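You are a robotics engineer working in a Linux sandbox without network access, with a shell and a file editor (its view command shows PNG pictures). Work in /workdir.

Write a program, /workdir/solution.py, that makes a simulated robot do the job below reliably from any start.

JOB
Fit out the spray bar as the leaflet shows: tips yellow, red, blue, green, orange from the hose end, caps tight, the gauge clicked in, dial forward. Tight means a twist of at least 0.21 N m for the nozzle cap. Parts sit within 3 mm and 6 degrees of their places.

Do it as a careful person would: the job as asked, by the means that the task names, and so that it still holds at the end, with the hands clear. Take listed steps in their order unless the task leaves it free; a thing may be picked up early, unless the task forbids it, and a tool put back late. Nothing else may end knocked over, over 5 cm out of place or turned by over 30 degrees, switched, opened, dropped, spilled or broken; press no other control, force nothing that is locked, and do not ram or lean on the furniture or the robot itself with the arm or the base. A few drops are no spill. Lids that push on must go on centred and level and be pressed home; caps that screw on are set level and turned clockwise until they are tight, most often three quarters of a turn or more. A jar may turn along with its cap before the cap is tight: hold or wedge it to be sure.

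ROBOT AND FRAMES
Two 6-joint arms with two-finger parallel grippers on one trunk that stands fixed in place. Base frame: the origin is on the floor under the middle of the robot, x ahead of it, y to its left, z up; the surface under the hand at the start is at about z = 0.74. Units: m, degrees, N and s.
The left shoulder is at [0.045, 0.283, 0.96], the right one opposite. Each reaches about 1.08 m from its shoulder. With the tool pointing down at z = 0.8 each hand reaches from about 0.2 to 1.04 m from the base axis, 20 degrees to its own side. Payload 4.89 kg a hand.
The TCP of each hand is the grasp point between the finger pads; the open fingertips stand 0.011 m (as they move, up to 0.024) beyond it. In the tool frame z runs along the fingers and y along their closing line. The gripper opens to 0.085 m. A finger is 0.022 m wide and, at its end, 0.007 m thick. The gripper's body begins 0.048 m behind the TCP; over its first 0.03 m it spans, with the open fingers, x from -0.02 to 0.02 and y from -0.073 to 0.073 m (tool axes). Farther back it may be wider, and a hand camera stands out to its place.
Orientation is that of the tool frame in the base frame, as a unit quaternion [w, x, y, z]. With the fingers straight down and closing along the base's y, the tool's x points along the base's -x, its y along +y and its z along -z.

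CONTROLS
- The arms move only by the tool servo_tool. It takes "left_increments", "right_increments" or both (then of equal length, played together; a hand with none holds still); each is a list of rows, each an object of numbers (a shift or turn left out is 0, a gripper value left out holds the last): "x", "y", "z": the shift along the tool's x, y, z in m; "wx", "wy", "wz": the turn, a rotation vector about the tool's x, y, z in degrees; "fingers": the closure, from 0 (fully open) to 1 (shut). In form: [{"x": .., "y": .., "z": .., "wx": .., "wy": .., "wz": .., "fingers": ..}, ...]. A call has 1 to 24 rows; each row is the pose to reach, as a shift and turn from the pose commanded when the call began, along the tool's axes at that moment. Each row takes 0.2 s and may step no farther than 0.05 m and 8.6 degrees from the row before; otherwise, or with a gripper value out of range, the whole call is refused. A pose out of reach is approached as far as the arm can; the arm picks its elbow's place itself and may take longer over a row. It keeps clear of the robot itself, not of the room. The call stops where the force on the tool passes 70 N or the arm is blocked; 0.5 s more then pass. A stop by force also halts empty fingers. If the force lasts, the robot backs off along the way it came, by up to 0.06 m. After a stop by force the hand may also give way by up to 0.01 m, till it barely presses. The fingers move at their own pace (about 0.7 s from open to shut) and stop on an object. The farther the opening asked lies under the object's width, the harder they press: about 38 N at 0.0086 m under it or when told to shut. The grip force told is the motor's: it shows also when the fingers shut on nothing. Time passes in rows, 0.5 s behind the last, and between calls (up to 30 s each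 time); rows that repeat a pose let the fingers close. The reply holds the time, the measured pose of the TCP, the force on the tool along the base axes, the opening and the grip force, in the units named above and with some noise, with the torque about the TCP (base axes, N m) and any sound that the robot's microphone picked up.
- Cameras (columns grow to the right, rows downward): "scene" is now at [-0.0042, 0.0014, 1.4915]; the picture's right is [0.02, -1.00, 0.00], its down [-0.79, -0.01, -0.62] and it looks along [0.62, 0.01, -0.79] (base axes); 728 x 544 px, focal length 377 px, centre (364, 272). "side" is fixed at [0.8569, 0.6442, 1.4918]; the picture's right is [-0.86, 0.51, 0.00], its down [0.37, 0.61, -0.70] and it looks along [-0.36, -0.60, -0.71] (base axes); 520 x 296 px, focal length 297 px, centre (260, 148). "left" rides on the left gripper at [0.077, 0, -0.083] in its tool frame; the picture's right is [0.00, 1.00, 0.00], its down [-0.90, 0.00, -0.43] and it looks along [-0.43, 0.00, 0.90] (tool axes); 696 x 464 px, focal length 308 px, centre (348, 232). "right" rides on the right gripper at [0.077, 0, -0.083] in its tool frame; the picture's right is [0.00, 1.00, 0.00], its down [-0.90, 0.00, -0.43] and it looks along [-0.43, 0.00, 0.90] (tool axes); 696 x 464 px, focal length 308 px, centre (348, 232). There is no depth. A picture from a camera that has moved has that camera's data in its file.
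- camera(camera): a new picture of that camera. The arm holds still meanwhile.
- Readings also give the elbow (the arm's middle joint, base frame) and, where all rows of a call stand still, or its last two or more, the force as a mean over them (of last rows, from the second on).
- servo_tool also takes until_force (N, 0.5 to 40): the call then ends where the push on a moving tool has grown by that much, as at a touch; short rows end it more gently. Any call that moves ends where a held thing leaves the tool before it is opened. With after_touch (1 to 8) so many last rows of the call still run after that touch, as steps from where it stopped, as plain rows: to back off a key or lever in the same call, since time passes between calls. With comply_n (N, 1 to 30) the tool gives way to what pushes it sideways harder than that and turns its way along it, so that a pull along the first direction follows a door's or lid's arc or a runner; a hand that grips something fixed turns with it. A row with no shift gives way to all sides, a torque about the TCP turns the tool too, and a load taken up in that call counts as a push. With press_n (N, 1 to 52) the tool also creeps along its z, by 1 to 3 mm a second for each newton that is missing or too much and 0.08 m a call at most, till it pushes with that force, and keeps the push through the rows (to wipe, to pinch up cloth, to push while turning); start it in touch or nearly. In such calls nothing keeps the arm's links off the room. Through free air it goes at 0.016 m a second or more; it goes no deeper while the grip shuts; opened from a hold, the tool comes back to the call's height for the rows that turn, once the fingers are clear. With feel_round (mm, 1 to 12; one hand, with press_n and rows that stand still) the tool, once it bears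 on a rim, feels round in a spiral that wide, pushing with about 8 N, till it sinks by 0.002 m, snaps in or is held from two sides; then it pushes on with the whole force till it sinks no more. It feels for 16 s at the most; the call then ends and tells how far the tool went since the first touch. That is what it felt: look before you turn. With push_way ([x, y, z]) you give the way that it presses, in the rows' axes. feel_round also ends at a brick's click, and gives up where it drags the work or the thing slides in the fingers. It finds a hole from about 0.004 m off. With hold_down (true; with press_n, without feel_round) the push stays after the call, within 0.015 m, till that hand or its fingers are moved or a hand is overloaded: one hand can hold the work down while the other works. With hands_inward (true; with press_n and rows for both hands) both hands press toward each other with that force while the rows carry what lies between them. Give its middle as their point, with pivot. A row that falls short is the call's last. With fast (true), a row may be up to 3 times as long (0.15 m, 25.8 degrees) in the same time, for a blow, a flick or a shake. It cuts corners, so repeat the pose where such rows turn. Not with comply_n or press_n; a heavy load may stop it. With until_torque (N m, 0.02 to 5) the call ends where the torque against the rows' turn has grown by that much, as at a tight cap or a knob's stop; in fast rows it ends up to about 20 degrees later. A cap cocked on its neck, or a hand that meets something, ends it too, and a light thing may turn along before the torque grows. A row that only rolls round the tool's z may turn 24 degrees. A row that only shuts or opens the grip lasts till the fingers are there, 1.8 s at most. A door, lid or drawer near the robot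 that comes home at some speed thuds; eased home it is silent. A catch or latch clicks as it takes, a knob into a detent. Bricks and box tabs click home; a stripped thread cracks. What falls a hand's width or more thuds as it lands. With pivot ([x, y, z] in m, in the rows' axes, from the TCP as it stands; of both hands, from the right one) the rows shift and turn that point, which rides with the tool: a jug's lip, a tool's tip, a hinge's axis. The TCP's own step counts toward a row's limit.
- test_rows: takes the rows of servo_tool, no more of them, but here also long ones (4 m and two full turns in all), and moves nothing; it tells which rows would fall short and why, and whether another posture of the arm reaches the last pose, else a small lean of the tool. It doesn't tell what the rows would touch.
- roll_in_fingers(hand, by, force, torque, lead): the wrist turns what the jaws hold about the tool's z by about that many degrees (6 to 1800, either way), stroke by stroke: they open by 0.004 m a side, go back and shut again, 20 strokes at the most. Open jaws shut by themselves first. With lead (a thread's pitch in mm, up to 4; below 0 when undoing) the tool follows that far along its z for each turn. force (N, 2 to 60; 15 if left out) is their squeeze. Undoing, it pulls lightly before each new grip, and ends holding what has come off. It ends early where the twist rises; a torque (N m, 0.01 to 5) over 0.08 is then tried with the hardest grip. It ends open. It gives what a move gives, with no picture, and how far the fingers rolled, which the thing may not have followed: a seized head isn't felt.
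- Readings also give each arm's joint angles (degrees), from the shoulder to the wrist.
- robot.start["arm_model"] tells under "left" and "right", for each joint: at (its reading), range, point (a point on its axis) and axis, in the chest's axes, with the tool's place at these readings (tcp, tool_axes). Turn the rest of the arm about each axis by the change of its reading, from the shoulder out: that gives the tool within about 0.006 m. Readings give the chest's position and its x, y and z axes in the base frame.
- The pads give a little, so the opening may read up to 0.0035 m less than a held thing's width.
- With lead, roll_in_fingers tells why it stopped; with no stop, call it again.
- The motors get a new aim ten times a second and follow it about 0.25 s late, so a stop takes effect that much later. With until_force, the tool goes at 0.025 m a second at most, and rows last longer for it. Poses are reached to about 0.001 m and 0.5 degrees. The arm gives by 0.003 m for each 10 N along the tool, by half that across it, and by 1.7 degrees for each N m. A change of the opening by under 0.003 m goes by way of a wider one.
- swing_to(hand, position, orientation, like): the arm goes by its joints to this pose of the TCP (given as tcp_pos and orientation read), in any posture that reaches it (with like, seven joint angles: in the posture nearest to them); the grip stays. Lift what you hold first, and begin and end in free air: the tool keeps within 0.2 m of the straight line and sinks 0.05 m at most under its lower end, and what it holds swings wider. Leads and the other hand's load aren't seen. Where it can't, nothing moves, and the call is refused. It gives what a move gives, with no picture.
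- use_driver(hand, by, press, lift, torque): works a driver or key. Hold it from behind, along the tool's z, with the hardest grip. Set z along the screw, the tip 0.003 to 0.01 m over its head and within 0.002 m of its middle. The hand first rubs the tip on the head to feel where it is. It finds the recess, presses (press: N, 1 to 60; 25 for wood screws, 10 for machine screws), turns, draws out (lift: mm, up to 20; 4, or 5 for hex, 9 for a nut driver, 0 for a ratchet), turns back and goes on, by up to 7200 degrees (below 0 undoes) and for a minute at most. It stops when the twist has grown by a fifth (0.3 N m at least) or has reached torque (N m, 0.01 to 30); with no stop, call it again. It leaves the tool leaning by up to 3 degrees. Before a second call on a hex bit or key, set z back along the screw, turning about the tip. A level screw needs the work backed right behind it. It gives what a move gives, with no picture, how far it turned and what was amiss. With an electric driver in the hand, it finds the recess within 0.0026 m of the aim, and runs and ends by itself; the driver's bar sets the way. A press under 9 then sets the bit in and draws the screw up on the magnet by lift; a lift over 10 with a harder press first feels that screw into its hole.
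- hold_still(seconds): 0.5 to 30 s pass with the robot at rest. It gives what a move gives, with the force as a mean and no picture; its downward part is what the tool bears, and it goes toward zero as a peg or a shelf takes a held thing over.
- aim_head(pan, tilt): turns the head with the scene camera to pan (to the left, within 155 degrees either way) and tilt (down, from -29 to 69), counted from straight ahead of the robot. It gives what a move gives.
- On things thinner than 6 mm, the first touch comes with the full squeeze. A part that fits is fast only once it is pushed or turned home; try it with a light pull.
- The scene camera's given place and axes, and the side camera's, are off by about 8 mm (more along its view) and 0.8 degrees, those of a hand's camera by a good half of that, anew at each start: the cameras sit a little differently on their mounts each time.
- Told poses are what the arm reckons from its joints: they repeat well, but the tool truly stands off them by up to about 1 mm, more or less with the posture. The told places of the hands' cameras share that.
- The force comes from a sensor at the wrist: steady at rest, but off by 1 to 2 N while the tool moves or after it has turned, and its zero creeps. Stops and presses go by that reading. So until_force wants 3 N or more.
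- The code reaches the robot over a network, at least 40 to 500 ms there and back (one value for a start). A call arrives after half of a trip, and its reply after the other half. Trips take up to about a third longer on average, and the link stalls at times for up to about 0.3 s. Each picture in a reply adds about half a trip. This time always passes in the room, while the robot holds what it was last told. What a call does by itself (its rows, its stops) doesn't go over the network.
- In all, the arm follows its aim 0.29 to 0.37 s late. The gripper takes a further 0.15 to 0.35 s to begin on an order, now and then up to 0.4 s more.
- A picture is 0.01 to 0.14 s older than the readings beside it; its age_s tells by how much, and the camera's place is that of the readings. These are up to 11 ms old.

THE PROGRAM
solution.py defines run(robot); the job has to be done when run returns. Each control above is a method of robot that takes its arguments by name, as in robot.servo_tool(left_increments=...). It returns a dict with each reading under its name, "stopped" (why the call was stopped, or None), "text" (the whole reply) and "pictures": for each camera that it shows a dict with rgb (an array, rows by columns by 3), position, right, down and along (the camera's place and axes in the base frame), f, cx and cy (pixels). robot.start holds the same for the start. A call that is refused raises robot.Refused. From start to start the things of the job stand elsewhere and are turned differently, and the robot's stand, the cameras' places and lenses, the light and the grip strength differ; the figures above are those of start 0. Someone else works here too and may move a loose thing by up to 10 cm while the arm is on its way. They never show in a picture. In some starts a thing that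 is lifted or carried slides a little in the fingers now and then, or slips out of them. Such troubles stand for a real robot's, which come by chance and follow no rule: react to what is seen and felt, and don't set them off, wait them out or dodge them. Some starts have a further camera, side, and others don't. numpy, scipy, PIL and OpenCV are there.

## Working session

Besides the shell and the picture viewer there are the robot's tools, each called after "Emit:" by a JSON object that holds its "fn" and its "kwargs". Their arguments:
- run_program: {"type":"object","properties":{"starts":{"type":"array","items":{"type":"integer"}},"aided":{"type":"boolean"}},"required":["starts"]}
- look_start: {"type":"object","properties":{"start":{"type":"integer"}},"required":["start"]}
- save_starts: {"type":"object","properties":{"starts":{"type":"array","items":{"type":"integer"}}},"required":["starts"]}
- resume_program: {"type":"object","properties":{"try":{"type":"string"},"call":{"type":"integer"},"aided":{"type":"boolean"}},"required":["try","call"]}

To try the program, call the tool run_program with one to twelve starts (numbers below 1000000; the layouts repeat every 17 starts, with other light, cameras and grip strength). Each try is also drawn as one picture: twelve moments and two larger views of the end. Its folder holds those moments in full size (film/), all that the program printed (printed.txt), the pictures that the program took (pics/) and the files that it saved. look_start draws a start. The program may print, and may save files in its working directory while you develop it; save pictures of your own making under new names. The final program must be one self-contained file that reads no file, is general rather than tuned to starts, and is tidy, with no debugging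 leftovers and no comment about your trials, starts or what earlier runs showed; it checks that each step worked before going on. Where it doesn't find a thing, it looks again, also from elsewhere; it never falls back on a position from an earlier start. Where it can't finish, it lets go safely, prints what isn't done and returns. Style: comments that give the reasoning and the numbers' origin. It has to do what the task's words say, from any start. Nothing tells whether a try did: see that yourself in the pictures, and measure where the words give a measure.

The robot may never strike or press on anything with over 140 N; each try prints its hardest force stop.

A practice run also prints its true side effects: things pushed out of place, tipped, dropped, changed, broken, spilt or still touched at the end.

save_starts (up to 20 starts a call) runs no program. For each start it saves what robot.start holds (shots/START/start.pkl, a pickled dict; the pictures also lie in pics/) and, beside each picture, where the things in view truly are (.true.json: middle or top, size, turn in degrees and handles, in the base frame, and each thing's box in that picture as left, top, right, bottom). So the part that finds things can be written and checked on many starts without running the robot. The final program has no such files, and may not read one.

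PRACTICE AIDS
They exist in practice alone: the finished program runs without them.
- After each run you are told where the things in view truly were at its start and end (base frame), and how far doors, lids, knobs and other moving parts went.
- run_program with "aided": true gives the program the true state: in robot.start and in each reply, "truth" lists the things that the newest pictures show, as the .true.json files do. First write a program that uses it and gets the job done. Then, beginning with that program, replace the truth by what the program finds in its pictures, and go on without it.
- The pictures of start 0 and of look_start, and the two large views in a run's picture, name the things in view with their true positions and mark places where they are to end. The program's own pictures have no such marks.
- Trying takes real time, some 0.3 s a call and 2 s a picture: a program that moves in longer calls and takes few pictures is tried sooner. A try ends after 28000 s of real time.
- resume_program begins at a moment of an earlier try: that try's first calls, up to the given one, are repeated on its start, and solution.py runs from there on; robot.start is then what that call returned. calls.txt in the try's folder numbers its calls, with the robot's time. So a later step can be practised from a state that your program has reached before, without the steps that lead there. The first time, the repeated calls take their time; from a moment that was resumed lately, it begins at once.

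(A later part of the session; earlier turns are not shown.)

```bash
cd /workdir && cat src/00_head.py src/05_dev.py src/10_geometry.py src/12_hand.py src/15_kit.py src/20_view.py
```

```text
"""Fit out the spray bar."""
import functools
import itertools

import cv2
import numpy as np
from scipy.optimize import least_squares
from scipy.spatial.transform import Rotation

MM = 0.001
UP = np.array([0.0, 0.0, 1.0])
TABLE_Z = 0.74

# The hand, in its tool frame, from the robot's data sheet.
TOOL_DOWN = np.diag([-1.0, 1.0, -1.0])
CAMERA_AT = np.array([0.077, 0.0, -0.083])
FULL_OPENING = 0.085

# The bar's frame has its origin on the table under the middle neck, x from the hose end to the
# gauge end and y towards the leaflet. All sizes of the kit were triangulated with the hand cameras.
NECK_X = np.array([-130, -65, 0, 65, 130]) * MM
NECK_TOP = 81 * MM
COUPLER_X = 205 * MM
COUPLER_TOP = 66 * MM
BORES = np.array([[x, 0, NECK_TOP] for x in NECK_X] + [[COUPLER_X, 0, COUPLER_TOP]])
BORE_RADIUS = 6.3 * MM
TABLE_COLOUR = np.float32([0.36, 0.47, 0.41])
import pickle, time  #DEV
np.set_printoptions(suppress=True, linewidth=200, precision=4)  #DEV
LIMIT = 3200; COUNT = [0]; LOG = {"views": {}, "t": 0}  #DEV
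def log(*a): print(f"{LOG['t']:.0f}s v{COUNT[0]}", *a, file=open("log.txt", "a")); pickle.dump(LOG, open("log.pkl", "wb"))  #DEV
def mm(v): return np.round(np.asarray(v) * 1000, 1)  #DEV
# ---------------------------------------------------------------------------------------- geometry

def unit(v):
    return v / np.linalg.norm(v, axis=-1, keepdims=True)


def turn(vector):
    """The rotation matrix of a rotation vector in degrees, or those of an array of them."""
    vector = np.radians(np.asarray(vector, float))
    if vector.ndim == 1:
        return cv2.Rodrigues(vector)[0]
    return Rotation.from_rotvec(vector.reshape(-1, 3)).as_matrix().reshape(*vector.shape, 3)


def turn_vector(matrix):
    return np.degrees(Rotation.from_matrix(matrix).as_rotvec())


def turn_between(a, b):
    """The shortest rotation vector that takes direction a to direction b."""
    axis = np.cross(a, b)
    size = np.linalg.norm(axis)
    if size < 1e-9:
        axis = np.cross(a, np.eye(3)[np.argmin(np.abs(a))])
    return unit(axis) * np.degrees(np.arctan2(size, np.dot(a, b)))


def angle_between(a, b):
    return np.degrees(np.arccos(np.clip(np.sum(unit(a) * unit(b), axis=-1), -1, 1)))


def wrap(degrees):
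    return (degrees + 180) % 360 - 180


def heading(degrees):
    a = np.radians(degrees)
    return np.stack([np.cos(a), np.sin(a), np.zeros_like(a)], -1)


def bearing(v):
    return np.degrees(np.arctan2(v[..., 1], v[..., 0]))


def apart(a, b):
    """The distance between points as seen from above."""
    return np.linalg.norm((a - b)[..., :2], axis=-1)


class Pose:
    """A frame, or an array of frames: the origin p and the axes, which are the columns of R."""

    def __init__(self, p, R=np.eye(3)):
        self.p, self.R = np.array(p, float), R
        if self.p.shape[:-1] != R.shape[:-2]:
            shape = np.broadcast_shapes(self.p.shape[:-1], R.shape[:-2])
            self.p, self.R = np.broadcast_to(self.p, (*shape, 3)), np.broadcast_to(R, (*shape, 3, 3))

    def __matmul__(self, other):
        return Pose(self.p + (self.R @ other.p[..., None])[..., 0], self.R @ other.R)

    def __getitem__(self, index):
        return Pose(self.p[index], self.R[index])

    def inverse(self):
        return Pose(-(self.p[..., None, :] @ self.R)[..., 0, :], self.R.swapaxes(-1, -2))

    def out(self, points):
        """Points of this frame, told in the parent frame."""
        return np.asarray(points) @ self.R.swapaxes(-1, -2) + (self.p if self.p.ndim == 1 else self.p[..., None, :])

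    def into(self, points):
        """Points of the parent frame, told in this frame."""
        return (np.asarray(points) - self.p) @ self.R

    def shifted(self, by):
        return Pose(self.p + by, self.R)


def stacked(poses):
    return Pose([pose.p for pose in poses], np.array([pose.R for pose in poses]))


def level_pose(p, yaw):
    return Pose(p, turn(np.multiply.outer(yaw, UP)))


def tool_axes(yaw, lean=(0, 0, 0)):
    """The tool pointing down, turned by yaw about the vertical and then leant by a rotation vector."""
    return turn(lean) @ turn(np.multiply.outer(yaw, UP)) @ TOOL_DOWN


def yaw_and_lean(R):
    lean = turn_between(-UP, R[:, 2])
    return bearing(-turn(-lean) @ R[:, 0]), lean


def ramp(values, zero, one):
    return np.clip((values - zero) / (one - zero), 0, 1)


def barred(condition):
    """A cost that rules out whatever meets the condition."""
    return np.where(condition, np.inf, 0.0)


def box(xs, ys, zs):
    """The corners of a box, from its bounds in mm."""
    return np.array(list(itertools.product(xs, ys, zs))) * MM


def disc(radius):
    steps = np.arange(-radius, radius + 1)
    return (np.hypot(steps, steps[:, None]) < radius + 0.5).astype(np.uint8)


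def grid(*axes):
    return np.stack(np.meshgrid(*axes, indexing="ij"), -1)
# ---------------------------------------------------------------------------------------- the hand

CAMERA = Pose(CAMERA_AT, turn([0, -25.5, 0]) @ turn([0, 0, 90]))
PALM = box([-21, 21], [-40, 40], [-48, -95])
# The palm, the gripper's body, the camera on its bracket and the plug box opposite to it.
HAND_SOLIDS = [PALM, box([-38, 38], [-38, 38], [-95, -190]), box([20, 90], [-22, 22], [-73, -117]),
               box([-55, -33], [-22, 22], [-83, -120])]


def fingertip(width):
    """How far the fingertips stand beyond the TCP: they swing on 57 mm links, from 11 to 24 mm."""
    return np.sqrt(0.05715 ** 2 - (width / 2 - 0.0055) ** 2) - 0.0326


def finger_solids(width):
    """The corners of the fingers' pads, backs, knuckles, outer links and inner links, in the tool frame."""
    half, tip = width / 2 / MM, fingertip(width) / MM

    def piece(x, *levels):
        corners = [box([-x, x], [inner, outer], [tip - above_tip]) for above_tip, inner, outer in levels]
        return np.stack(corners, axis=1).reshape(8, 3)

    # Each level is a height over the fingertips, with the inner and the outer bound there.
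    root, knuckle = (38, half, half + 18), (45, half, half + 30)
    pieces = (piece(11, (0, half, half + 7.5), (38, half, half + 7.5)), piece(7.5, (6, half + 7.5, half + 14), root),
              piece(14, root, knuckle), piece(14, knuckle, (88, 5, 66 + half / 5)),
              piece(20, (38, half, half + 15), (88, 5, 20 + half / 4)))
    return [solid * [1, side, 1] for solid in pieces for side in (-1, 1)]


def skin(solids, spacing):
    """Points all over the faces of some solids, whose corners are in the order of a box's."""
    points = []
    for corners in solids:
        block = corners.reshape(2, 2, 2, 3)
        for axis in range(3):
            first, last = block.take(0, axis), block.take(-1, axis)
            block = np.linspace(first, last, int(np.linalg.norm(last - first, axis=-1).max() / spacing) + 2, axis=axis)
        outside = np.ones(block.shape[:3], bool)
        outside[1:-1, 1:-1, 1:-1] = False
        points.append(block[outside])
    return np.concatenate(points)


@functools.cache
def hand_skins(*widths):
    """Points on the fingers at each of some openings, and on the rest of the hand at the widest."""
    return (skin([solid for width in widths for solid in finger_solids(width)[:4]], 4.5 * MM),
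            skin(finger_solids(max(widths))[4:] + HAND_SOLIDS, 14 * MM))
# ----------------------------------------------------------------------------------------- the kit

class Drum:
    """A cylinder of a part, sizes in mm; one without length is a hole or a mark on a face.

    The shades tell how strongly it shows the part's colours where it faces sideways and where it faces up.
    """

    def __init__(self, radius, first, second, shades=(), axis=UP, through=(0, 0, 0), mirror=False):
        self.length, self.mirror = (second - first) * MM, mirror
        self.radius, self.axis, self.flat = radius * MM, np.array(axis, float), first == second
        self.ends = (np.array(through) + np.outer([first, second], self.axis)) * MM
        self.shades = np.array(shades, float)
        self.spokes = heading(np.arange(0, 360, 15.0 if radius < 8 else 9.0)) @ turn(turn_between(UP, self.axis)).T
        self.rims = self.ends[:, None] + self.radius * self.spokes

    def contains(self, points, margin):
        """Whether points lie inside it by a margin."""
        along = (points - self.ends[0]) @ self.axis
        return ((along > margin) & (along < self.length - margin)
                & (np.sum((points - self.ends[0]) ** 2, -1) - along ** 2 < (self.radius - margin) ** 2))

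    def shade(self, upward):
        return np.atleast_1d((1 - upward) * self.shades[0] + upward * self.shades[1]).tolist()


class Kind:
    """What is known of a kind of part. Its frame has the origin under its foot and z up its axis."""

    def __init__(self, name, drums, colours, rests, count=1):
        self.name, self.drums, self.colours, self.count = name, drums, colours, count
        self.hull = np.concatenate([drum.rims.reshape(-1, 3) for drum in drums])
        self.height = self.hull[:, 2].max()
        self.middle = self.height / 2 * UP
        self.reach = np.linalg.norm(self.hull - self.middle, axis=1).max()
        self.round = all(abs(drum.axis[2]) == 1 for drum in drums)
        self.rests = [turn(rest) for rest in rests]  # the ways it can lie still, upright first

    def resting(self, R, spot):
        """Its pose when it lies turned by R with its middle over a spot of the ground."""
        return Pose(spot - R @ self.middle * [1, 1, 0] - (self.hull @ R[2]).min() * UP, R)

    def squared(self, pose):
        """A round part's pose, spun about its axis so that its y is level."""
        axis = pose.R[:, 2]
        return Pose(pose.p, turn(bearing(axis) * UP) @ turn([0, angle_between(axis, UP), 0])) if self.round else pose

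    def attitudes(self, step):
        """Each of its rests, turned about the vertical in steps wherever that makes a difference."""
        return [turn([0, 0, yaw]) @ R for R in self.rests
                for yaw in ([0] if self.round and abs(R[2, 2]) > 0.99 else range(0, 360, step))]


def tilts(*angles):
    return [(0, angle, 0) for angle in angles]


WHITE, MESH, HOLE, GLOSS, BRASS = (0.45, 1), (0, 0.35), (0, 0), ((1, 0), (0.75, 0)), ((0, 1), (0, 1))
STRAINER = Kind("strainer", [Drum(4, 0, 0, WHITE, -UP), Drum(5.4, 0.8, 4.3, WHITE), Drum(5.3, 4.3, 22, MESH),
                             Drum(5.5, 22, 26, WHITE), Drum(9, 26, 28, WHITE), Drum(3.5, 28, 28, HOLE)],
                ["white"], tilts(0, 82, 180), count=5)
TIPS = [Kind(colour + " tip", [Drum(2.75, 0, 4, GLOSS), Drum(9, 4, 6.5, GLOSS), Drum(5.9, 6.5, 21, GLOSS),
                               Drum(3.3, 22, 22, ((0, 0.45), (0, 0.9)))], [colour, "white"], tilts(0, 31, 102, 180))
        for colour in ("yellow", "red", "blue", "green", "orange")]
CAP = Kind("cap", [Drum(15.1, 0, 17.2, (0.7, 0.5)), Drum(6.3, 17.5, 17.5, (0.9, 0.9)), Drum(11, 0, 0, (0.9, 0.8), -UP)],
           ["black"], tilts(0, 90, 180), count=5)
# The gauge's dial faces its -y. Its steel case is bright only where it mirrors the roof.
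CASE, STEEL = dict(axis=(0, -1, 0), through=(0, 0, 47)), ((0.9, 0), (0.9, 0))
GAUGE = Kind("gauge", [Drum(4.5, 0, 13.5, BRASS), Drum(7.8, 13.5, 22.5, BRASS),
                       Drum(25, -9.5, 11, STEEL, mirror=True, **CASE),
                       Drum(23.5, 11, 11, STEEL, (0, 1, 0), CASE["through"], mirror=True),
                       Drum(22, 11, 11, ((0.4, 0), (1, 0)), **CASE)],
             ["steel", "brass"], [(0, 0, 0), (-90, 0, 0), (90, 0, 0)] + tilts(64, -64))
# The white sockets on the wooden holders are modelled so that they aren't taken for strainers.
SOCKETS = [Kind("socket", [Drum(radius, 0, top, (0.3, 1)), Drum(bore, top, top, HOLE)], ["white"], tilts(0), count)
           for radius, bore, top, count in ((9.5, 6.2, 9.5, 5), (9.5, 3.75, 8, 5), (11, 5.5, 15, 1))]
KINDS = [STRAINER, *TIPS, CAP, GAUGE]


class Thing:
    """A part as it was last seen, how well it matched (0 to 1), and the tool's poses that were tried on it there."""

    def __init__(self, kind, pose, match=1.0):
        self.kind, self.pose, self.match, self.tried = kind, pose, match, []

    @property
    def middle(self):
        return self.pose.out(self.kind.middle)

    def solids(self):
        return [self.pose.out(drum.rims.reshape(-1, 3)) for drum in self.kind.drums]


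ALONG_BAR = dict(axis=(1, 0, 0), through=(0, 0, 30))
PLATE = box([-165, 235], [-32, 32], [0, 5])
BAR_SOLIDS = ([box([x - 13, x + 13], [-14, 14], [15, 45]) for x in BORES[:, 0] / MM]  # tees
              + [box([x - 7, x + 7], [-15, 15], [5, 44]) for x in (-97, 168)]  # brackets
              + [drum.rims.reshape(-1, 3) for drum in (
                  Drum(10, -165, 235, **ALONG_BAR), Drum(13, 235, 245, **ALONG_BAR),  # pipe, plug
                  Drum(13, -175, -165, **ALONG_BAR), Drum(8, -200, -175, **ALONG_BAR),  # hose end
                  *[Drum(11.4, 45, z, through=(x, 0, 0)) for x, _, z in BORES / MM],  # necks, coupler
                  *[Drum(4, 5, 7.5, through=(x, y, 0)) for x in (-156, 226) for y in (-24, 24)])])  # screws
# An A3 card that leans back by 30 degrees; its frame has the origin under the middle of its lower edge.
LEAFLET_SLOPE = np.array([0, 0.5, 0.866])
LEAFLET = np.r_[box([-212, 212], [-2, 155], [0, 6]), box([-212, 212], [147, 155], [264])]


class Place:
    """Where a part goes on the bar, with heights in mm.

    They tell where the part's foot is when it is home, and the highest rim on which it can catch before that.
    The landmark is what shows there beforehand, and the place beneath it is the one to be filled first.
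    """

    def __init__(self, kind, name, x, home, rim, landmark=None, beneath=None):
        self.kind, self.name, self.beneath = kind, f"the {kind.name} {name}", beneath
        self.home, self.depth = Pose([x, 0, home * MM]), (rim - home) * MM
        self.landmark = Thing(beneath.kind, beneath.home) if beneath else Thing(landmark, Pose([x, 0, rim * MM]))


NECK = Kind("neck", [Drum(10, -4, 0), Drum(6.3, 0, 0)], [], [])
COUPLER = Kind("coupler", [Drum(11.4, -4, 0), Drum(6.2, 0, 0)], [], [])
# In the leaflet's order. A cap counts as home where it meets its thread, 6 mm above where it is tight.
PLACES = [Place(STRAINER, f"in neck {i + 1}", x, 56, 81, NECK) for i, x in enumerate(NECK_X)]
PLACES += [Place(TIPS[i], f"on neck {i + 1}", x, 80, 84, beneath=PLACES[i]) for i, x in enumerate(NECK_X)]
PLACES += [Place(CAP, f"on neck {i + 1}", x, 79.7, 102, beneath=PLACES[5 + i]) for i, x in enumerate(NECK_X)]
PLACES += [Place(GAUGE, "in the coupler", COUPLER_X, 52, 66, COUPLER)]
# ---------------------------------------------------------------------------------------- pictures

def mount_pose(mount):
    """A camera's true frame in its told one, from a shift in mm and a turn in degrees."""
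    return Pose(mount[:3] * MM, turn(mount[3:]))


# Middle hue, half the hue's spread, and the saturations at which a colour begins to count and counts fully.
HUES = {"yellow": (53, 11, 0.35, 0.65), "red": (2, 10, 0.2, 0.5), "blue": (217, 16, 0.35, 0.6),
        "green": (139, 14, 0.31, 0.5), "orange": (25, 8, 0.42, 0.62), "brass": (52, 16, 0.35, 0.5)}


def colour_maps(rgb, names):
    """How much each pixel looks like each of the named colours, from 0 to 1, as channels."""
    hue, sat, val = cv2.split(cv2.cvtColor(rgb, cv2.COLOR_RGB2HSV))
    maps = []
    for name in names:
        if name in HUES:
            middle, spread, pale, full = HUES[name]
            maps.append(ramp(np.abs(wrap(hue - middle)), spread + 5, spread) * ramp(sat, pale, full)
                        * ramp(val, 0.06, 0.12))
        elif name == "black":
            maps.append(ramp(val, 0.42, 0.05) * ramp(val * sat, 0.085, 0.05))
        elif name == "wood":
            maps.append(ramp(np.abs(hue - 40), 25, 18) * ramp(np.abs(sat - 0.33), 0.2, 0.14) * ramp(val, 0.2, 0.27))
        else:  # the table's weakest channel is 0.36
            maps.append(ramp(val * (1 - sat), *{"white": (0.39, 0.72), "steel": (0.38, 0.53)}[name]))
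    return np.dstack(maps)


class View:
    """A picture with its camera's pose, its colours scaled so that the table always looks the same."""

    def __init__(self, picture, mount=np.zeros(6), width=None):
        self.told = Pose(picture["position"], np.column_stack([picture[k] for k in ("right", "down", "along")]))
        self.pose = self.told @ mount_pose(mount)
        self.tool, self.width = self.told @ CAMERA.inverse(), width
        self.f = picture["f"]
        self.centre = np.array([picture["cx"], picture["cy"]]) - 0.5  # pixel centres are whole numbers
        rgb = np.asarray(picture["rgb"], np.float32) / 255
        hue, sat, val = cv2.split(cv2.cvtColor(cv2.blur(rgb, (5, 5)), cv2.COLOR_RGB2HSV))
        table = (hue > 90) & (hue < 190) & (sat > 0.08) & (sat < 0.45) & (val > 0.15)
        if table.mean() > 0.02:
            rgb = rgb * (TABLE_COLOUR / np.median(rgb[table], axis=0))
        self.rgb = rgb
        pixels = grid(np.arange(2, 690, 4), np.arange(2, 460, 4))
        self.grain = np.median(np.linalg.norm(self.tones(pixels) - self.tones(pixels + [2, 0]), axis=2))
        self.open = np.ones(rgb.shape[:2], np.float32)  # 0 where the hand is in the way
        if width is not None:
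            for solid in finger_solids(width) + [PALM]:
                self.blot(self.open, self.tool.out(solid), 2)

    def grey(self):
        return self.rgb.mean(axis=2)

    def tones(self, pixels, smooth=cv2.INTER_LINEAR):
        """The colours at an array of pixels, on a scale on which edges are as strong in the shade as in the light."""
        return np.log(np.maximum(cv2.remap(self.rgb, pixels.astype(np.float32), None, smooth), 0) + 0.12)

    def blot(self, mask, points, border):
        """Clear the outline of some points, and a border of so many pixels, from a mask."""
        points = points[self.pose.into(points)[:, 2] > 0.01]
        if len(points) > 2:
            outline = cv2.convexHull(np.round(self.project(points)).astype(np.int32))
            cv2.fillConvexPoly(mask, outline, 0)
            cv2.polylines(mask, [outline], True, 0, 2 * border)

    def project(self, points, pose=None):
        q = (pose or self.pose).into(points)
        return self.centre + self.f * q[..., :2] / np.maximum(q[..., 2:], 1e-3)

    def ray(self, pixels):
        n = (np.asarray(pixels, float) - self.centre) / self.f
        return unit(np.concatenate([n, np.ones_like(n[..., :1])], -1) @ self.pose.R.T)

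    def at_height(self, pixels, z):
        d = self.ray(pixels)
        return self.pose.p + d * (z - self.pose.p[2]) / np.minimum(d[..., 2:], -1e-3)

    def pixel_size(self, point):
        return self.pose.into(point)[2] / self.f

    def sample(self, image, points, smooth=cv2.INTER_LINEAR):
        """The image's values where a two-dimensional array of points appears."""
        return cv2.remap(image, self.project(points).astype(np.float32), None, smooth)

    def shows(self, point, margin=12):
        u, v = self.project(point)
        return margin < u < 696 - margin and margin < v < (400 if abs(u - 348) < 80 else 265)


def find_circle(view, image, centre, radius, search):
    """A level circle outside which the image is higher than inside.

    Returns its centre at the given height, its radius and the contrast of its weaker stretches.
    """
    px = view.pixel_size(centre)
    out = heading(np.arange(0, 360, 9.0))
    steps = np.arange(-search, search + px / 2, 0.7 * px)
    tried = centre + np.stack(np.meshgrid(steps, steps, [0]), -1).reshape(-1, 1, 3)
    rise = (view.sample(image, tried + out * (radius + 1.3 * px))
            - view.sample(image, tried + out * (radius - 1.3 * px)))
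    # Leaving out the strongest stretches keeps a single bright edge from passing for a circle.
    contrast = np.sort(rise, axis=1)[:, :28].mean(axis=1)
    centre = tried[contrast.argmax(), 0]
    across = np.linspace(-2.5, 2.5, 21)
    between = (across[1:] + across[:-1]) / 2
    design = np.c_[out[:, :2], np.ones(len(out))]
    for _ in range(3):
        profile = view.sample(image, centre + out[:, None] * (radius + across * px)[:, None], cv2.INTER_CUBIC)
        slope = np.maximum(np.diff(profile, axis=1), 0) ** 2 * np.exp(-between ** 2 / 8) + 1e-12
        edge = (slope * between).sum(axis=1) / slope.sum(axis=1)
        weight = np.ones(len(out))
        for _ in range(4):
            fit = np.linalg.lstsq(design * weight[:, None], edge * weight, rcond=None)[0]
            weight = 1 / np.hypot(1, (edge - design @ fit) / 0.4)
        centre = centre + np.array([fit[0], fit[1], 0]) * px
        radius += fit[2] * px
    return centre, radius, float(contrast.max())
```

```bash
cd /workdir && cat src/22_bar.py src/25_parts.py
```

```text
# ------------------------------------------------------------ finding the bar, calibrating cameras

def find_bar_roughly(view):
    """The bar's frame to about 2 cm, from its two brass ends and the black necks between them."""
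    hue, sat, val = cv2.split(cv2.cvtColor(view.rgb, cv2.COLOR_RGB2HSV))
    brass = (hue > 33) & (hue < 62) & (sat > 0.5) & (val > 0.2)
    _, _, stats, middles = cv2.connectedComponentsWithStats(brass.astype(np.uint8))
    ends = view.at_height(middles[1:][stats[1:, cv2.CC_STAT_AREA] >= 5], TABLE_Z + 0.032)
    ends = ends[(ends[:, 0] > 0.3) & (ends[:, 0] < 1.05) & (np.abs(ends[:, 1]) < 0.8)]
    brass = cv2.GaussianBlur(brass.astype(np.float32), (0, 0), 1)
    black = cv2.GaussianBlur(ramp(val, 0.33, 0.21), (0, 0), 1)
    evidence = [(black, NECK_X, 0.03), (black, NECK_X, 0.072), (-black, NECK_X, 0.11),
                (-black, [-0.152, -0.032, 0.032, 0.097], 0.035),
                (brass, [-0.188, -0.172, 0.24], 0.03), (brass, [COUPLER_X], 0.06)]
    shifts = np.arange(-0.021, 0.022, 0.003)
    best, bar = 2.2, None  # a perfect match scores 4
    for hose, far_end in itertools.permutations(ends, 2):
        if abs(np.linalg.norm(far_end - hose) - 0.395) > 0.04:
            continue
        middle = hose + 0.46 * (far_end - hose)
        tried = grid(middle[0] + shifts, middle[1] + shifts, [TABLE_Z],
                     bearing(far_end - hose) + np.arange(-5, 5.1, 0.5)).reshape(-1, 1, 4)
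        score = sum(view.sample(image, tried[..., :3] + heading(tried[..., 3]) * np.array(xs)[:, None] + z * UP).mean(1)
                    for image, xs, z in evidence)
        if score.max() > best:
            best, found = score.max(), tried[score.argmax(), 0]
            bar = level_pose(found[:3], found[3])
    return bar


def find_row(view, bar, aside, up, yaw):
    """The bar's frame, moved by up to so many mm and degrees, that puts its necks on a view's blackest spots."""
    necks = BORES[:len(NECK_X)]
    darkness = -cv2.GaussianBlur(np.log(view.grey + 0.03), (0, 0), 3 * MM / view.pixel_size(bar.out(necks[2])))
    shifts = np.arange(-aside, aside + 1, 2)
    tried = grid(shifts, shifts, np.arange(-up, up + 1, 4), np.arange(-yaw, yaw + 1)).reshape(len(shifts), -1, 4)
    origins, yaws = bar.p + tried[..., :3] * MM, bearing(bar.R[:, 0]) + tried[..., 3]
    score = sum(view.sample(darkness, origins + x * heading(yaws) + z * UP) for x, _, z in necks)
    best = np.unravel_index(score.argmax(), score.shape)
    return level_pose(origins[best], yaws[best])


def find_bores(view, bar):
    """Where the bores of the necks and the coupler appear in a view, as (number, pixel) pairs."""
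    found = []
    for i, bore in enumerate(bar.out(BORES)):
        if view.shows(bore) and angle_between(view.pose.p - bore, UP) < 48:
            centre, radius, contrast = find_circle(view, view.grey, bore, BORE_RADIUS, 3.5 * MM)
            if contrast > 0.04 and abs(radius - BORE_RADIUS) < 0.6 * MM:
                found.append((i, view.project(centre)))
    return found


def find_pad_edges(views):
    """Points on the open pads' end edges (tool frame), where they appear, and the edges' normals there."""
    view = views[0]
    # The fingers stay put in the picture while the background changes, so the median shows them cleanly.
    image = np.median([v.grey for v in views], axis=0).astype(np.float32)
    half, end = view.width / 2, fingertip(view.width)
    points, outward = [], []
    for side in (-1, 1):
        points += [[x, side * half, end] for x in np.linspace(-7, 7, 8) * MM]
        points += [[-11 * MM, side * half, end - z] for z in np.linspace(6, 34, 8) * MM]
        outward += [[0, -side * MM, 0]] * 16
    points = np.array(points)
    pixels = view.project(view.tool.out(points))
    along = unit(np.repeat(pixels[7::8] - pixels[::8], 8, axis=0))
    normals = along[:, ::-1] * [1, -1]
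    normals *= np.sign(((view.project(view.tool.out(points + outward)) - pixels) * normals).sum(1, keepdims=True))
    steps = np.arange(-7, 7.1, 0.25)
    profile = cv2.remap(image, (pixels[:, None] + normals[:, None] * steps[:, None]).astype(np.float32),
                        None, cv2.INTER_CUBIC)
    slope = np.maximum(np.gradient(profile, axis=1), 0) ** 4 + 1e-15
    return points, pixels + normals * ((slope * steps).sum(1) / slope.sum(1))[:, None], normals


def calibrate(views, bar):
    """Fit a hand camera's mount and the bar's frame together to views of the bar from several sides.

    Returns both and the median error in pixels, or None if too few bores were seen.
    """
    def errors(x, sightings, pads):
        mount, bores = mount_pose(x[:6]), level_pose(x[6:9] * MM, x[9]).out(BORES)
        bores[:, 2] += BORES[:, 0] * np.radians(x[10]) - 0.3 * MM  # the dark edge lies down the chamfer
        out = [view.project(bores[i], view.told @ mount) - pixel for view, i, pixel in sightings]
        if pads:
            points, pixels, normals = pads
            seen = views[0].project(views[0].tool.out(points), views[0].told @ mount)
            out.append(0.7 * ((seen - pixels) * normals).sum(axis=1))
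        return np.concatenate(out + [x[:3] * 0.03, x[3:6] * 0.3, (x[8:9] - TABLE_Z / MM) * 0.1, x[10:] * 2])

    bar = find_row(views[0], bar, 48, 28, 6)
    bar.p[2] = TABLE_Z
    x = np.r_[np.zeros(6), bar.p / MM, bearing(bar.R[:, 0]), 0]
    for search, with_pads in (((24, 28, 2), False), ((6, 4, 1), False), ((0, 0, 0), True)):
        sightings = [(view, i, pixel) for view in views
                     for i, pixel in find_bores(view, find_row(view, bar, *search))]
        if len(sightings) < 2 * len(views):
            return None
        pads = find_pad_edges(views) if with_pads else None
        for scale in (5, 0.5):
            x = least_squares(errors, x, loss="cauchy", f_scale=scale, args=(sightings, pads)).x
        bar = level_pose(x[6:9] * MM, x[9])
        for view in views:
            view.pose = view.told @ mount_pose(x[:6])
    return x[:6], bar, float(np.median(np.abs(errors(x, sightings, None))))
# ---------------------------------------------------------------------------- finding loose parts

class Patch:
    """A square cut out of a view round a point and brought to a given size of pixel."""

    def __init__(self, view, point, pixel, size):
        self.view, self.size, self.zoom = view, size, view.pixel_size(point) / pixel
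        self.origin = (size - 1) / 2 - self.zoom * view.project(point)

    def cut(self, image):
        return cv2.warpAffine(image, np.c_[np.eye(2) * self.zoom, self.origin], (self.size, self.size))

    def project(self, points):
        return self.view.project(points) * self.zoom + self.origin

    def draw(self, kind, pose):
        """The part as its colour maps should show it, drawn three times too large for smooth edges."""
        image = np.zeros((3 * self.size, 3 * self.size, len(kind.colours)), np.float32)
        eye = pose.into(self.view.pose.p)
        for drum in sorted(kind.drums, key=lambda d: -np.sum((d.ends.mean(0) - eye) ** 2)):
            rims = np.round((3 * self.project(pose.out(drum.rims)) + 1) * 16).astype(np.int32)
            rise = abs(drum.axis @ pose.R[2])
            if not drum.flat:
                lit = rims
                if drum.mirror:
                    cv2.fillConvexPoly(image, cv2.convexHull(rims.reshape(-1, 2)), 0, shift=4)
                    lit = rims[:, mirrors_roof(drum.spokes, eye - drum.ends[0], pose.R[2])]
                if lit.size:
                    cv2.fillConvexPoly(image, cv2.convexHull(lit.reshape(-1, 2)), drum.shade(0.7 - 0.7 * rise), shift=4)
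            for end, normal in enumerate((-drum.axis, drum.axis)):
                if (eye - drum.ends[end]) @ normal > 0 and (end or not drum.flat):
                    lit = not drum.mirror or mirrors_roof(normal, eye - drum.ends[end], pose.R[2])
                    cv2.fillConvexPoly(image, rims[end], drum.shade(rise) if lit else 0, shift=4)
        return cv2.resize(image, (self.size,) * 2, interpolation=cv2.INTER_AREA).reshape(self.size, self.size, -1)


def mirrors_roof(normals, to_eye, up):
    facing = normals @ unit(to_eye)
    return (facing > 0) & (2 * facing * (normals @ up) - unit(to_eye) @ up > 0.05)


def detail(image):
    """An image less its blurred self, so that even expanses of a colour count for nothing."""
    return (cv2.GaussianBlur(image, (0, 0), 0.8) - 0.85 * cv2.GaussianBlur(image, (0, 0), 3.5)).reshape(image.shape)


def match_poses(sights, kind, poses, shifts):
    """The pose, moved by one of the shifts, whose drawings explain the colours in all sights best.

    A sight is a view with a mask of its usable pixels. Returns the thing and how much it explains.
    """
    pixel, size = kind.reach / 15, 44
    middle = np.mean([pose.out(kind.middle) for pose in poses], axis=0)
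    cuts = []
    for view, usable in sights:
        patch = Patch(view, middle, pixel, size)
        moves = np.round(patch.project(middle + shifts) - (size - 1) / 2).astype(int)
        border = np.abs(moves).max()
        wide = Patch(view, middle, pixel, size + 2 * border)
        usable = wide.cut(usable)[..., None]
        seen = detail(colour_maps(wide.cut(view.rgb), kind.colours) * usable) * usable
        cuts.append((patch, seen, usable, tuple((moves + border).T[::-1])))
    best = (-np.inf,)
    for pose in poses:
        drawn = [detail(patch.draw(kind, pose)) for patch, *_ in cuts]
        shared = sum(cv2.matchTemplate(seen, d, cv2.TM_CCORR)[at] for d, (_, seen, _, at) in zip(drawn, cuts))
        shown = sum(cv2.matchTemplate(usable, (d * d).sum(2), cv2.TM_CCORR)[at]
                    for d, (_, _, usable, at) in zip(drawn, cuts))
        # A pose that is mostly hidden must not win by the little that shows.
        explained = shared / np.sqrt(np.maximum(shown, 0.35 * sum(np.sum(d * d) for d in drawn)) + 1e-6)
        i = explained.argmax()
        if explained[i] > best[0]:
            best = explained[i], pose, i, drawn
    explained, pose, i, drawn = best
    there = 1e-6
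    for d, (_, seen, _, (rows, columns)) in zip(drawn, cuts):
        near = np.abs(d).sum(2) > 0.04
        there += np.sum(seen[rows[i]:, columns[i]:][:size, :size][near] ** 2) + 0.04 * np.sum(d * d)
    return Thing(kind, pose.shifted(shifts[i]), explained / np.sqrt(there)), explained * pixel


def outline(view, kind, pose):
    """The points on a part's edges that a view shows (part frame), and the edges' normals in the picture."""
    eye, points, tangents = pose.into(view.pose.p), [], []
    for drum in kind.drums:
        for rim in drum.rims[int(drum.flat):]:
            points.append(rim)
            tangents.append(np.cross(drum.axis, drum.spokes))
        across = np.cross(drum.axis, eye - drum.ends[0])
        count = int(drum.length / 1.5 / MM)
        if count > 1 and np.linalg.norm(across) > 1.5 * drum.radius:
            sine = drum.radius / np.linalg.norm(across)
            for side in (-1, 1):
                spoke = side * np.sqrt(1 - sine ** 2) * unit(across) + sine * np.cross(unit(across), drum.axis)
                points.append(np.linspace(*drum.ends, count + 2)[1:-1] + drum.radius * spoke)
                tangents.append(np.tile(drum.axis, (count, 1)))
    points, tangents = np.concatenate(points), np.concatenate(tangents)
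    shown = view.sample(view.open, pose.out(points)[None])[0] > 0.99
    rays = points[:, None] + unit(eye - points)[:, None] * np.geomspace(0.5, 45, 20)[:, None] * MM
    for drum in kind.drums:
        shown &= ~drum.contains(rays, 0.1 * MM).any(axis=1)
    points, tangents = points[shown], tangents[shown]
    along = view.project(pose.out(points + 0.1 * MM * tangents)) - view.project(pose.out(points))
    return points, unit(along + 1e-9)[:, ::-1] * [1, -1]


def find_edges(view, pixels, normals, search):
    """How far along each normal the nearest strong change of colour lies, and how sure that is (0 to 1)."""
    steps = np.arange(-search - 1.5, search + 1.51, 0.25)
    profile = view.tones(pixels[:, None] + normals[:, None] * steps[:, None], cv2.INTER_CUBIC)
    slope, steps = np.linalg.norm(profile[:, 6:] - profile[:, :-6], axis=2), steps[3:-3]
    peak = (slope[:, 1:-1] >= slope[:, 2:]) & (slope[:, 1:-1] >= slope[:, :-2])
    slope, steps = slope[:, 1:-1] * peak, steps[1:-1]
    best = (slope * np.exp(-0.7 * (steps / search) ** 2)).argmax(axis=1)
    return steps[best], ramp(slope[np.arange(len(best)), best] - 1.5 * view.grain, 0.02, 0.16)


def edge_scores(view, kind, pose, shifts):
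    """For each shift of a part, how well its edges then lie on changes of colour in a view (0 to 1)."""
    points, normals = outline(view, kind, pose)
    if not len(points):
        return np.zeros(len(shifts))
    pixels = view.project(pose.out(points) + shifts[:, None])
    contrast = np.linalg.norm(view.tones(pixels + normals) - view.tones(pixels - normals), axis=2)
    return np.tanh(contrast / 0.4).sum(axis=1) / (len(points) + 10)


def fit_edges(views, kind, pose, doubt, axes=np.eye(3)):
    """Refine a pose till the part's edges lie on those in the views; also returns the share that does.

    The doubt tells how far the pose may be off, in mm along the given axes and in degrees about them.
    """
    middle, doubt = pose.out(kind.middle), np.array(doubt, float)

    def moved(x):
        R = turn(axes @ x[3:]) @ pose.R
        return Pose(middle + axes @ x[:3] * MM - R @ kind.middle, R)

    x = np.zeros(6)
    for search in (3, 3, 2, 2, 1.5, 1.5):
        slopes, gaps, sure = [np.zeros((0, 6))], [[]], [[]]
        for view in views:
            points, normals = outline(view, kind, moved(x))
            if len(points):
                pixels = view.project(moved(x).out(points))
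                gap, weight = find_edges(view, pixels, normals, search)
                slopes.append(np.transpose([((view.project(moved(x + step).out(points)) - pixels) * normals).sum(1)
                                            for step in np.eye(6)]))
                gaps.append(gap)
                sure.append(weight)
        slopes, gaps, sure = map(np.concatenate, (slopes, gaps, sure))
        # Neighbouring points err together, so each counts as a measure with an error of 2 pixels.
        weight = sure / (1 + (3 * gaps / search) ** 2) / 2 ** 2
        x += np.linalg.solve(slopes.T * weight @ slopes + np.diag(doubt ** -2),
                             slopes.T @ (weight * gaps) - x / doubt ** 2)
    return moved(x), float(np.sum(sure * (np.abs(gaps) < 1.1)) / (len(gaps) + 10))


LEAST_MATCH, SURE_MATCH = 0.5, 0.66  # parts mostly match by more than the latter, gleams and shadows by less
SUPPORTS = np.array([0, 5, 12, 17.5]) * MM  # the table, the bar's plate, a holder, a cap
LEANING = [turn([0, 0, yaw]) @ turn([0, tilt, 0]) for tilt in (20, 42, 64, 120, 140, 160) for yaw in range(0, 360, 24)]
SCAN_STEP = 3 * MM
SCAN_HEIGHTS = np.array([8, 13, 20, 28, 38, 62]) * MM
SCAN_COLOURS = ["wood"] + [kind.colours[0] for kind in KINDS]


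def scan(sights, ground):
    """How strongly the sights agree on each colour at several heights over a grid of ground points.

    Also returns how many of the sights see each of those places.
    """
    total = np.zeros((len(SCAN_HEIGHTS), *ground.shape[:2], len(SCAN_COLOURS) + 1), np.float32)
    for view, usable in sights:
        usable = cv2.pyrDown(usable)[..., None]
        maps = cv2.GaussianBlur(np.dstack([colour_maps(cv2.pyrDown(view.rgb), SCAN_COLOURS) * usable, usable]),
                                (0, 0), 1.8)
        maps[..., :-1] = np.sqrt(maps[..., :-1] * maps[..., -1:])  # the root favours agreement over strength
        for level, height in zip(total, SCAN_HEIGHTS):
            level += cv2.remap(maps, (view.project(ground + height * UP) / 2).astype(np.float32), None,
                               cv2.INTER_LINEAR)
    return total[..., :-1] / np.maximum(total[..., -1:], 2), total[..., -1]


def best_sights(sights, point, count=4):
    """A few of the sights that show a point from near by and from different sides."""
    def worth(view):
        spread = min([angle_between(view.pose.p - point, other.pose.p - point) for other, _ in chosen] + [25])
        return (spread + 10) * unit(view.pose.p - point)[2] / np.linalg.norm(view.pose.p - point)

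    around = point + heading(np.arange(0, 360, 45.0))[None] * 8 * MM
    left, chosen = [sight for sight in sights if sight[0].sample(sight[1], around).mean() > 0.55], []
    while left and len(chosen) < count:
        chosen.append(left.pop(int(np.argmax([worth(view) for view, _ in left]))))
    return chosen


def match_resting(sights, kind, spot, attitudes=None):
    """The best match of a part that lies still near a spot, on the table or on something low."""
    aside = np.linspace(-0.93, 0.93, 29) * kind.reach
    raised = np.arange(10, 15, 2) if kind in SOCKETS else np.arange(-2, 13 if kind is GAUGE else 23, 2)
    return match_poses(sights, kind, [kind.resting(R, spot) for R in attitudes or kind.attitudes(15)],
                       grid(aside, aside, raised * MM).reshape(-1, 3))


def faced_right(views, pose):
    """A gauge's pose, turned about if its dial is on the other face.

    A dial in the shade is as dim as the back, but its hub is darker by 0.2 or more, and the back's middle by 0.04 at most.
    """
    votes, steps = 0, np.linspace(-8, 8, 17) * MM
    for view in views:
        facing = unit(pose.into(view.pose.p) - 47 * MM * UP)[1]
        face = pose.out(grid(steps, [11 * MM * np.sign(facing)], 47 * MM + steps)[:, 0])
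        if abs(facing) > 0.25 and view.sample(view.open, face).min() > 0.99:
            tones = view.tones(view.project(face)).mean(axis=2)
            votes += facing * np.clip(np.median(tones) - tones[5:-5, 5:-5].min() - 0.1, -0.1, 0.1)
    return pose @ level_pose([0, 0, 0], 180 * (votes > 0))


def identify(sights, kind, spot, on_wood=False, attitudes=None):
    """The thing near a spot that shows a kind's colour, judged half by its colours and half by its edges."""
    thing, explained = match_resting(sights, kind, spot, attitudes)
    if kind is STRAINER and on_wood:
        socket, rival = max((match_resting(sights, socket, spot) for socket in SOCKETS), key=lambda m: m[1])
        sunk = thing.pose.R[2, 2] > 0.9 and thing.pose.p[2] < spot[2] + 6 * MM and apart(thing.middle, socket.middle) < 5 * MM
        thing = socket if sunk or rival > 0.85 * explained else thing
    views = [view for view, _ in sights]
    pose, share = fit_edges(views, thing.kind, thing.pose, (3, 3, 3, 4, 4, 15))
    if kind is GAUGE:  # on so large a part, half a step of the attitudes is beyond one fit's grasp
        pose, share = fit_edges(views, kind, faced_right(views, pose), (3, 3, 3, 3, 3, 15))
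    # A part that is all but in one of its rests is truly in it, and so with the height that it rests on.
    pose = thing.kind.squared(pose)
    rest = min(thing.kind.rests, key=lambda R: angle_between(R[2], pose.R[2]))
    if angle_between(rest[2], pose.R[2]) < 5.5:
        raised = pose.out(thing.kind.hull)[:, 2].min() - spot[2]
        support = SUPPORTS[np.abs(SUPPORTS - raised).argmin()]
        known = raised < 0 or abs(raised - support) < 2.5 * MM
        under = np.r_[pose.out(thing.kind.middle)[:2], spot[2] + (support if known else raised)]
        pose = thing.kind.resting(pose.R @ turn(turn_between(rest[2], pose.R[2])), under)
        pose = thing.kind.squared(fit_edges(views, thing.kind, pose, (3, 3, 0.1 if known else 3, 0.1, 0.1, 15))[0])
    return Thing(thing.kind, pose, (thing.match + share) / 2)


def find_things(sights, ground, strength, wood, missing, sought):
    """All parts and sockets that the sights show; each one found is blotted out of their masks.

    A weak match counts only for the kinds that are missing. The kind that is sought is also tried in the
    attitudes in which it may lean on something.
    """
    things = []
    for kind in [GAUGE, *TIPS, CAP, STRAINER]:
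        volume = strength[..., SCAN_COLOURS.index(kind.colours[0])][:None if kind is GAUGE else -1]
        if kind is GAUGE:
            volume = np.array([cv2.GaussianBlur(level, (0, 0), 2.5) for level in volume])
        flat = volume.max(axis=0)
        # What runs on along the bar for longer than any part, as its plate does, is taken away.
        flat = cv2.morphologyEx(flat, cv2.MORPH_TOPHAT, np.ones((int(3.5 * kind.reach / SCAN_STEP) | 1, 1)))
        span = int(0.4 * kind.reach / SCAN_STEP) * 2 + 1
        peaks = np.argwhere((flat > 0.2) & (flat == cv2.dilate(flat, np.ones((span, span)))))
        for i, j in sorted(peaks, key=lambda peak: -flat[tuple(peak)])[:(9 * kind.count - 4) * (1 + (kind is sought))]:
            for _ in range(2):  # the first match may be a neighbour that touches this part
                near = best_sights(sights, ground[i, j] + SCAN_HEIGHTS[volume[:, i, j].argmax()] * UP)
                thing = identify(near, kind, ground[i, j], wood[i, j]) if len(near) > 1 else None
                if thing and thing.kind is sought and 0.3 < thing.match < 0.65:
                    leaning = identify(near, kind, ground[i, j], wood[i, j], LEANING)
                    thing = leaning if leaning.match > max(thing.match, LEAST_MATCH) + 0.06 else thing
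                if thing is None or thing.match < LEAST_MATCH:
                    break
                better = sum(other.kind is kind and other.match > thing.match for other in things)
                if thing.kind is kind and thing.match < SURE_MATCH and better >= missing[kind]:
                    break
                things.append(thing)
                for view, usable in sights:
                    for solid in thing.solids():
                        view.blot(usable, solid, 1)
    return things


def find_near(views, kind, pose, shifts, doubt, axes=np.eye(3)):
    """A pose, moved by the shift that puts the part's edges on those in the views and refined within a doubt.

    Small shifts are slightly favoured. Also returns the share of the edges that was found.
    """
    scores = np.mean([edge_scores(view, kind, pose, shifts) for view in views], axis=0)
    scores -= 0.008 * np.linalg.norm(shifts, axis=1) / MM
    return fit_edges(views, kind, pose.shifted(shifts[scores.argmax()]), doubt, axes)


def level_shifts(reach):
    steps = np.arange(-reach, reach + 0.1 * MM, 0.5 * MM)
    return grid(steps, steps, [0]).reshape(-1, 3)
```

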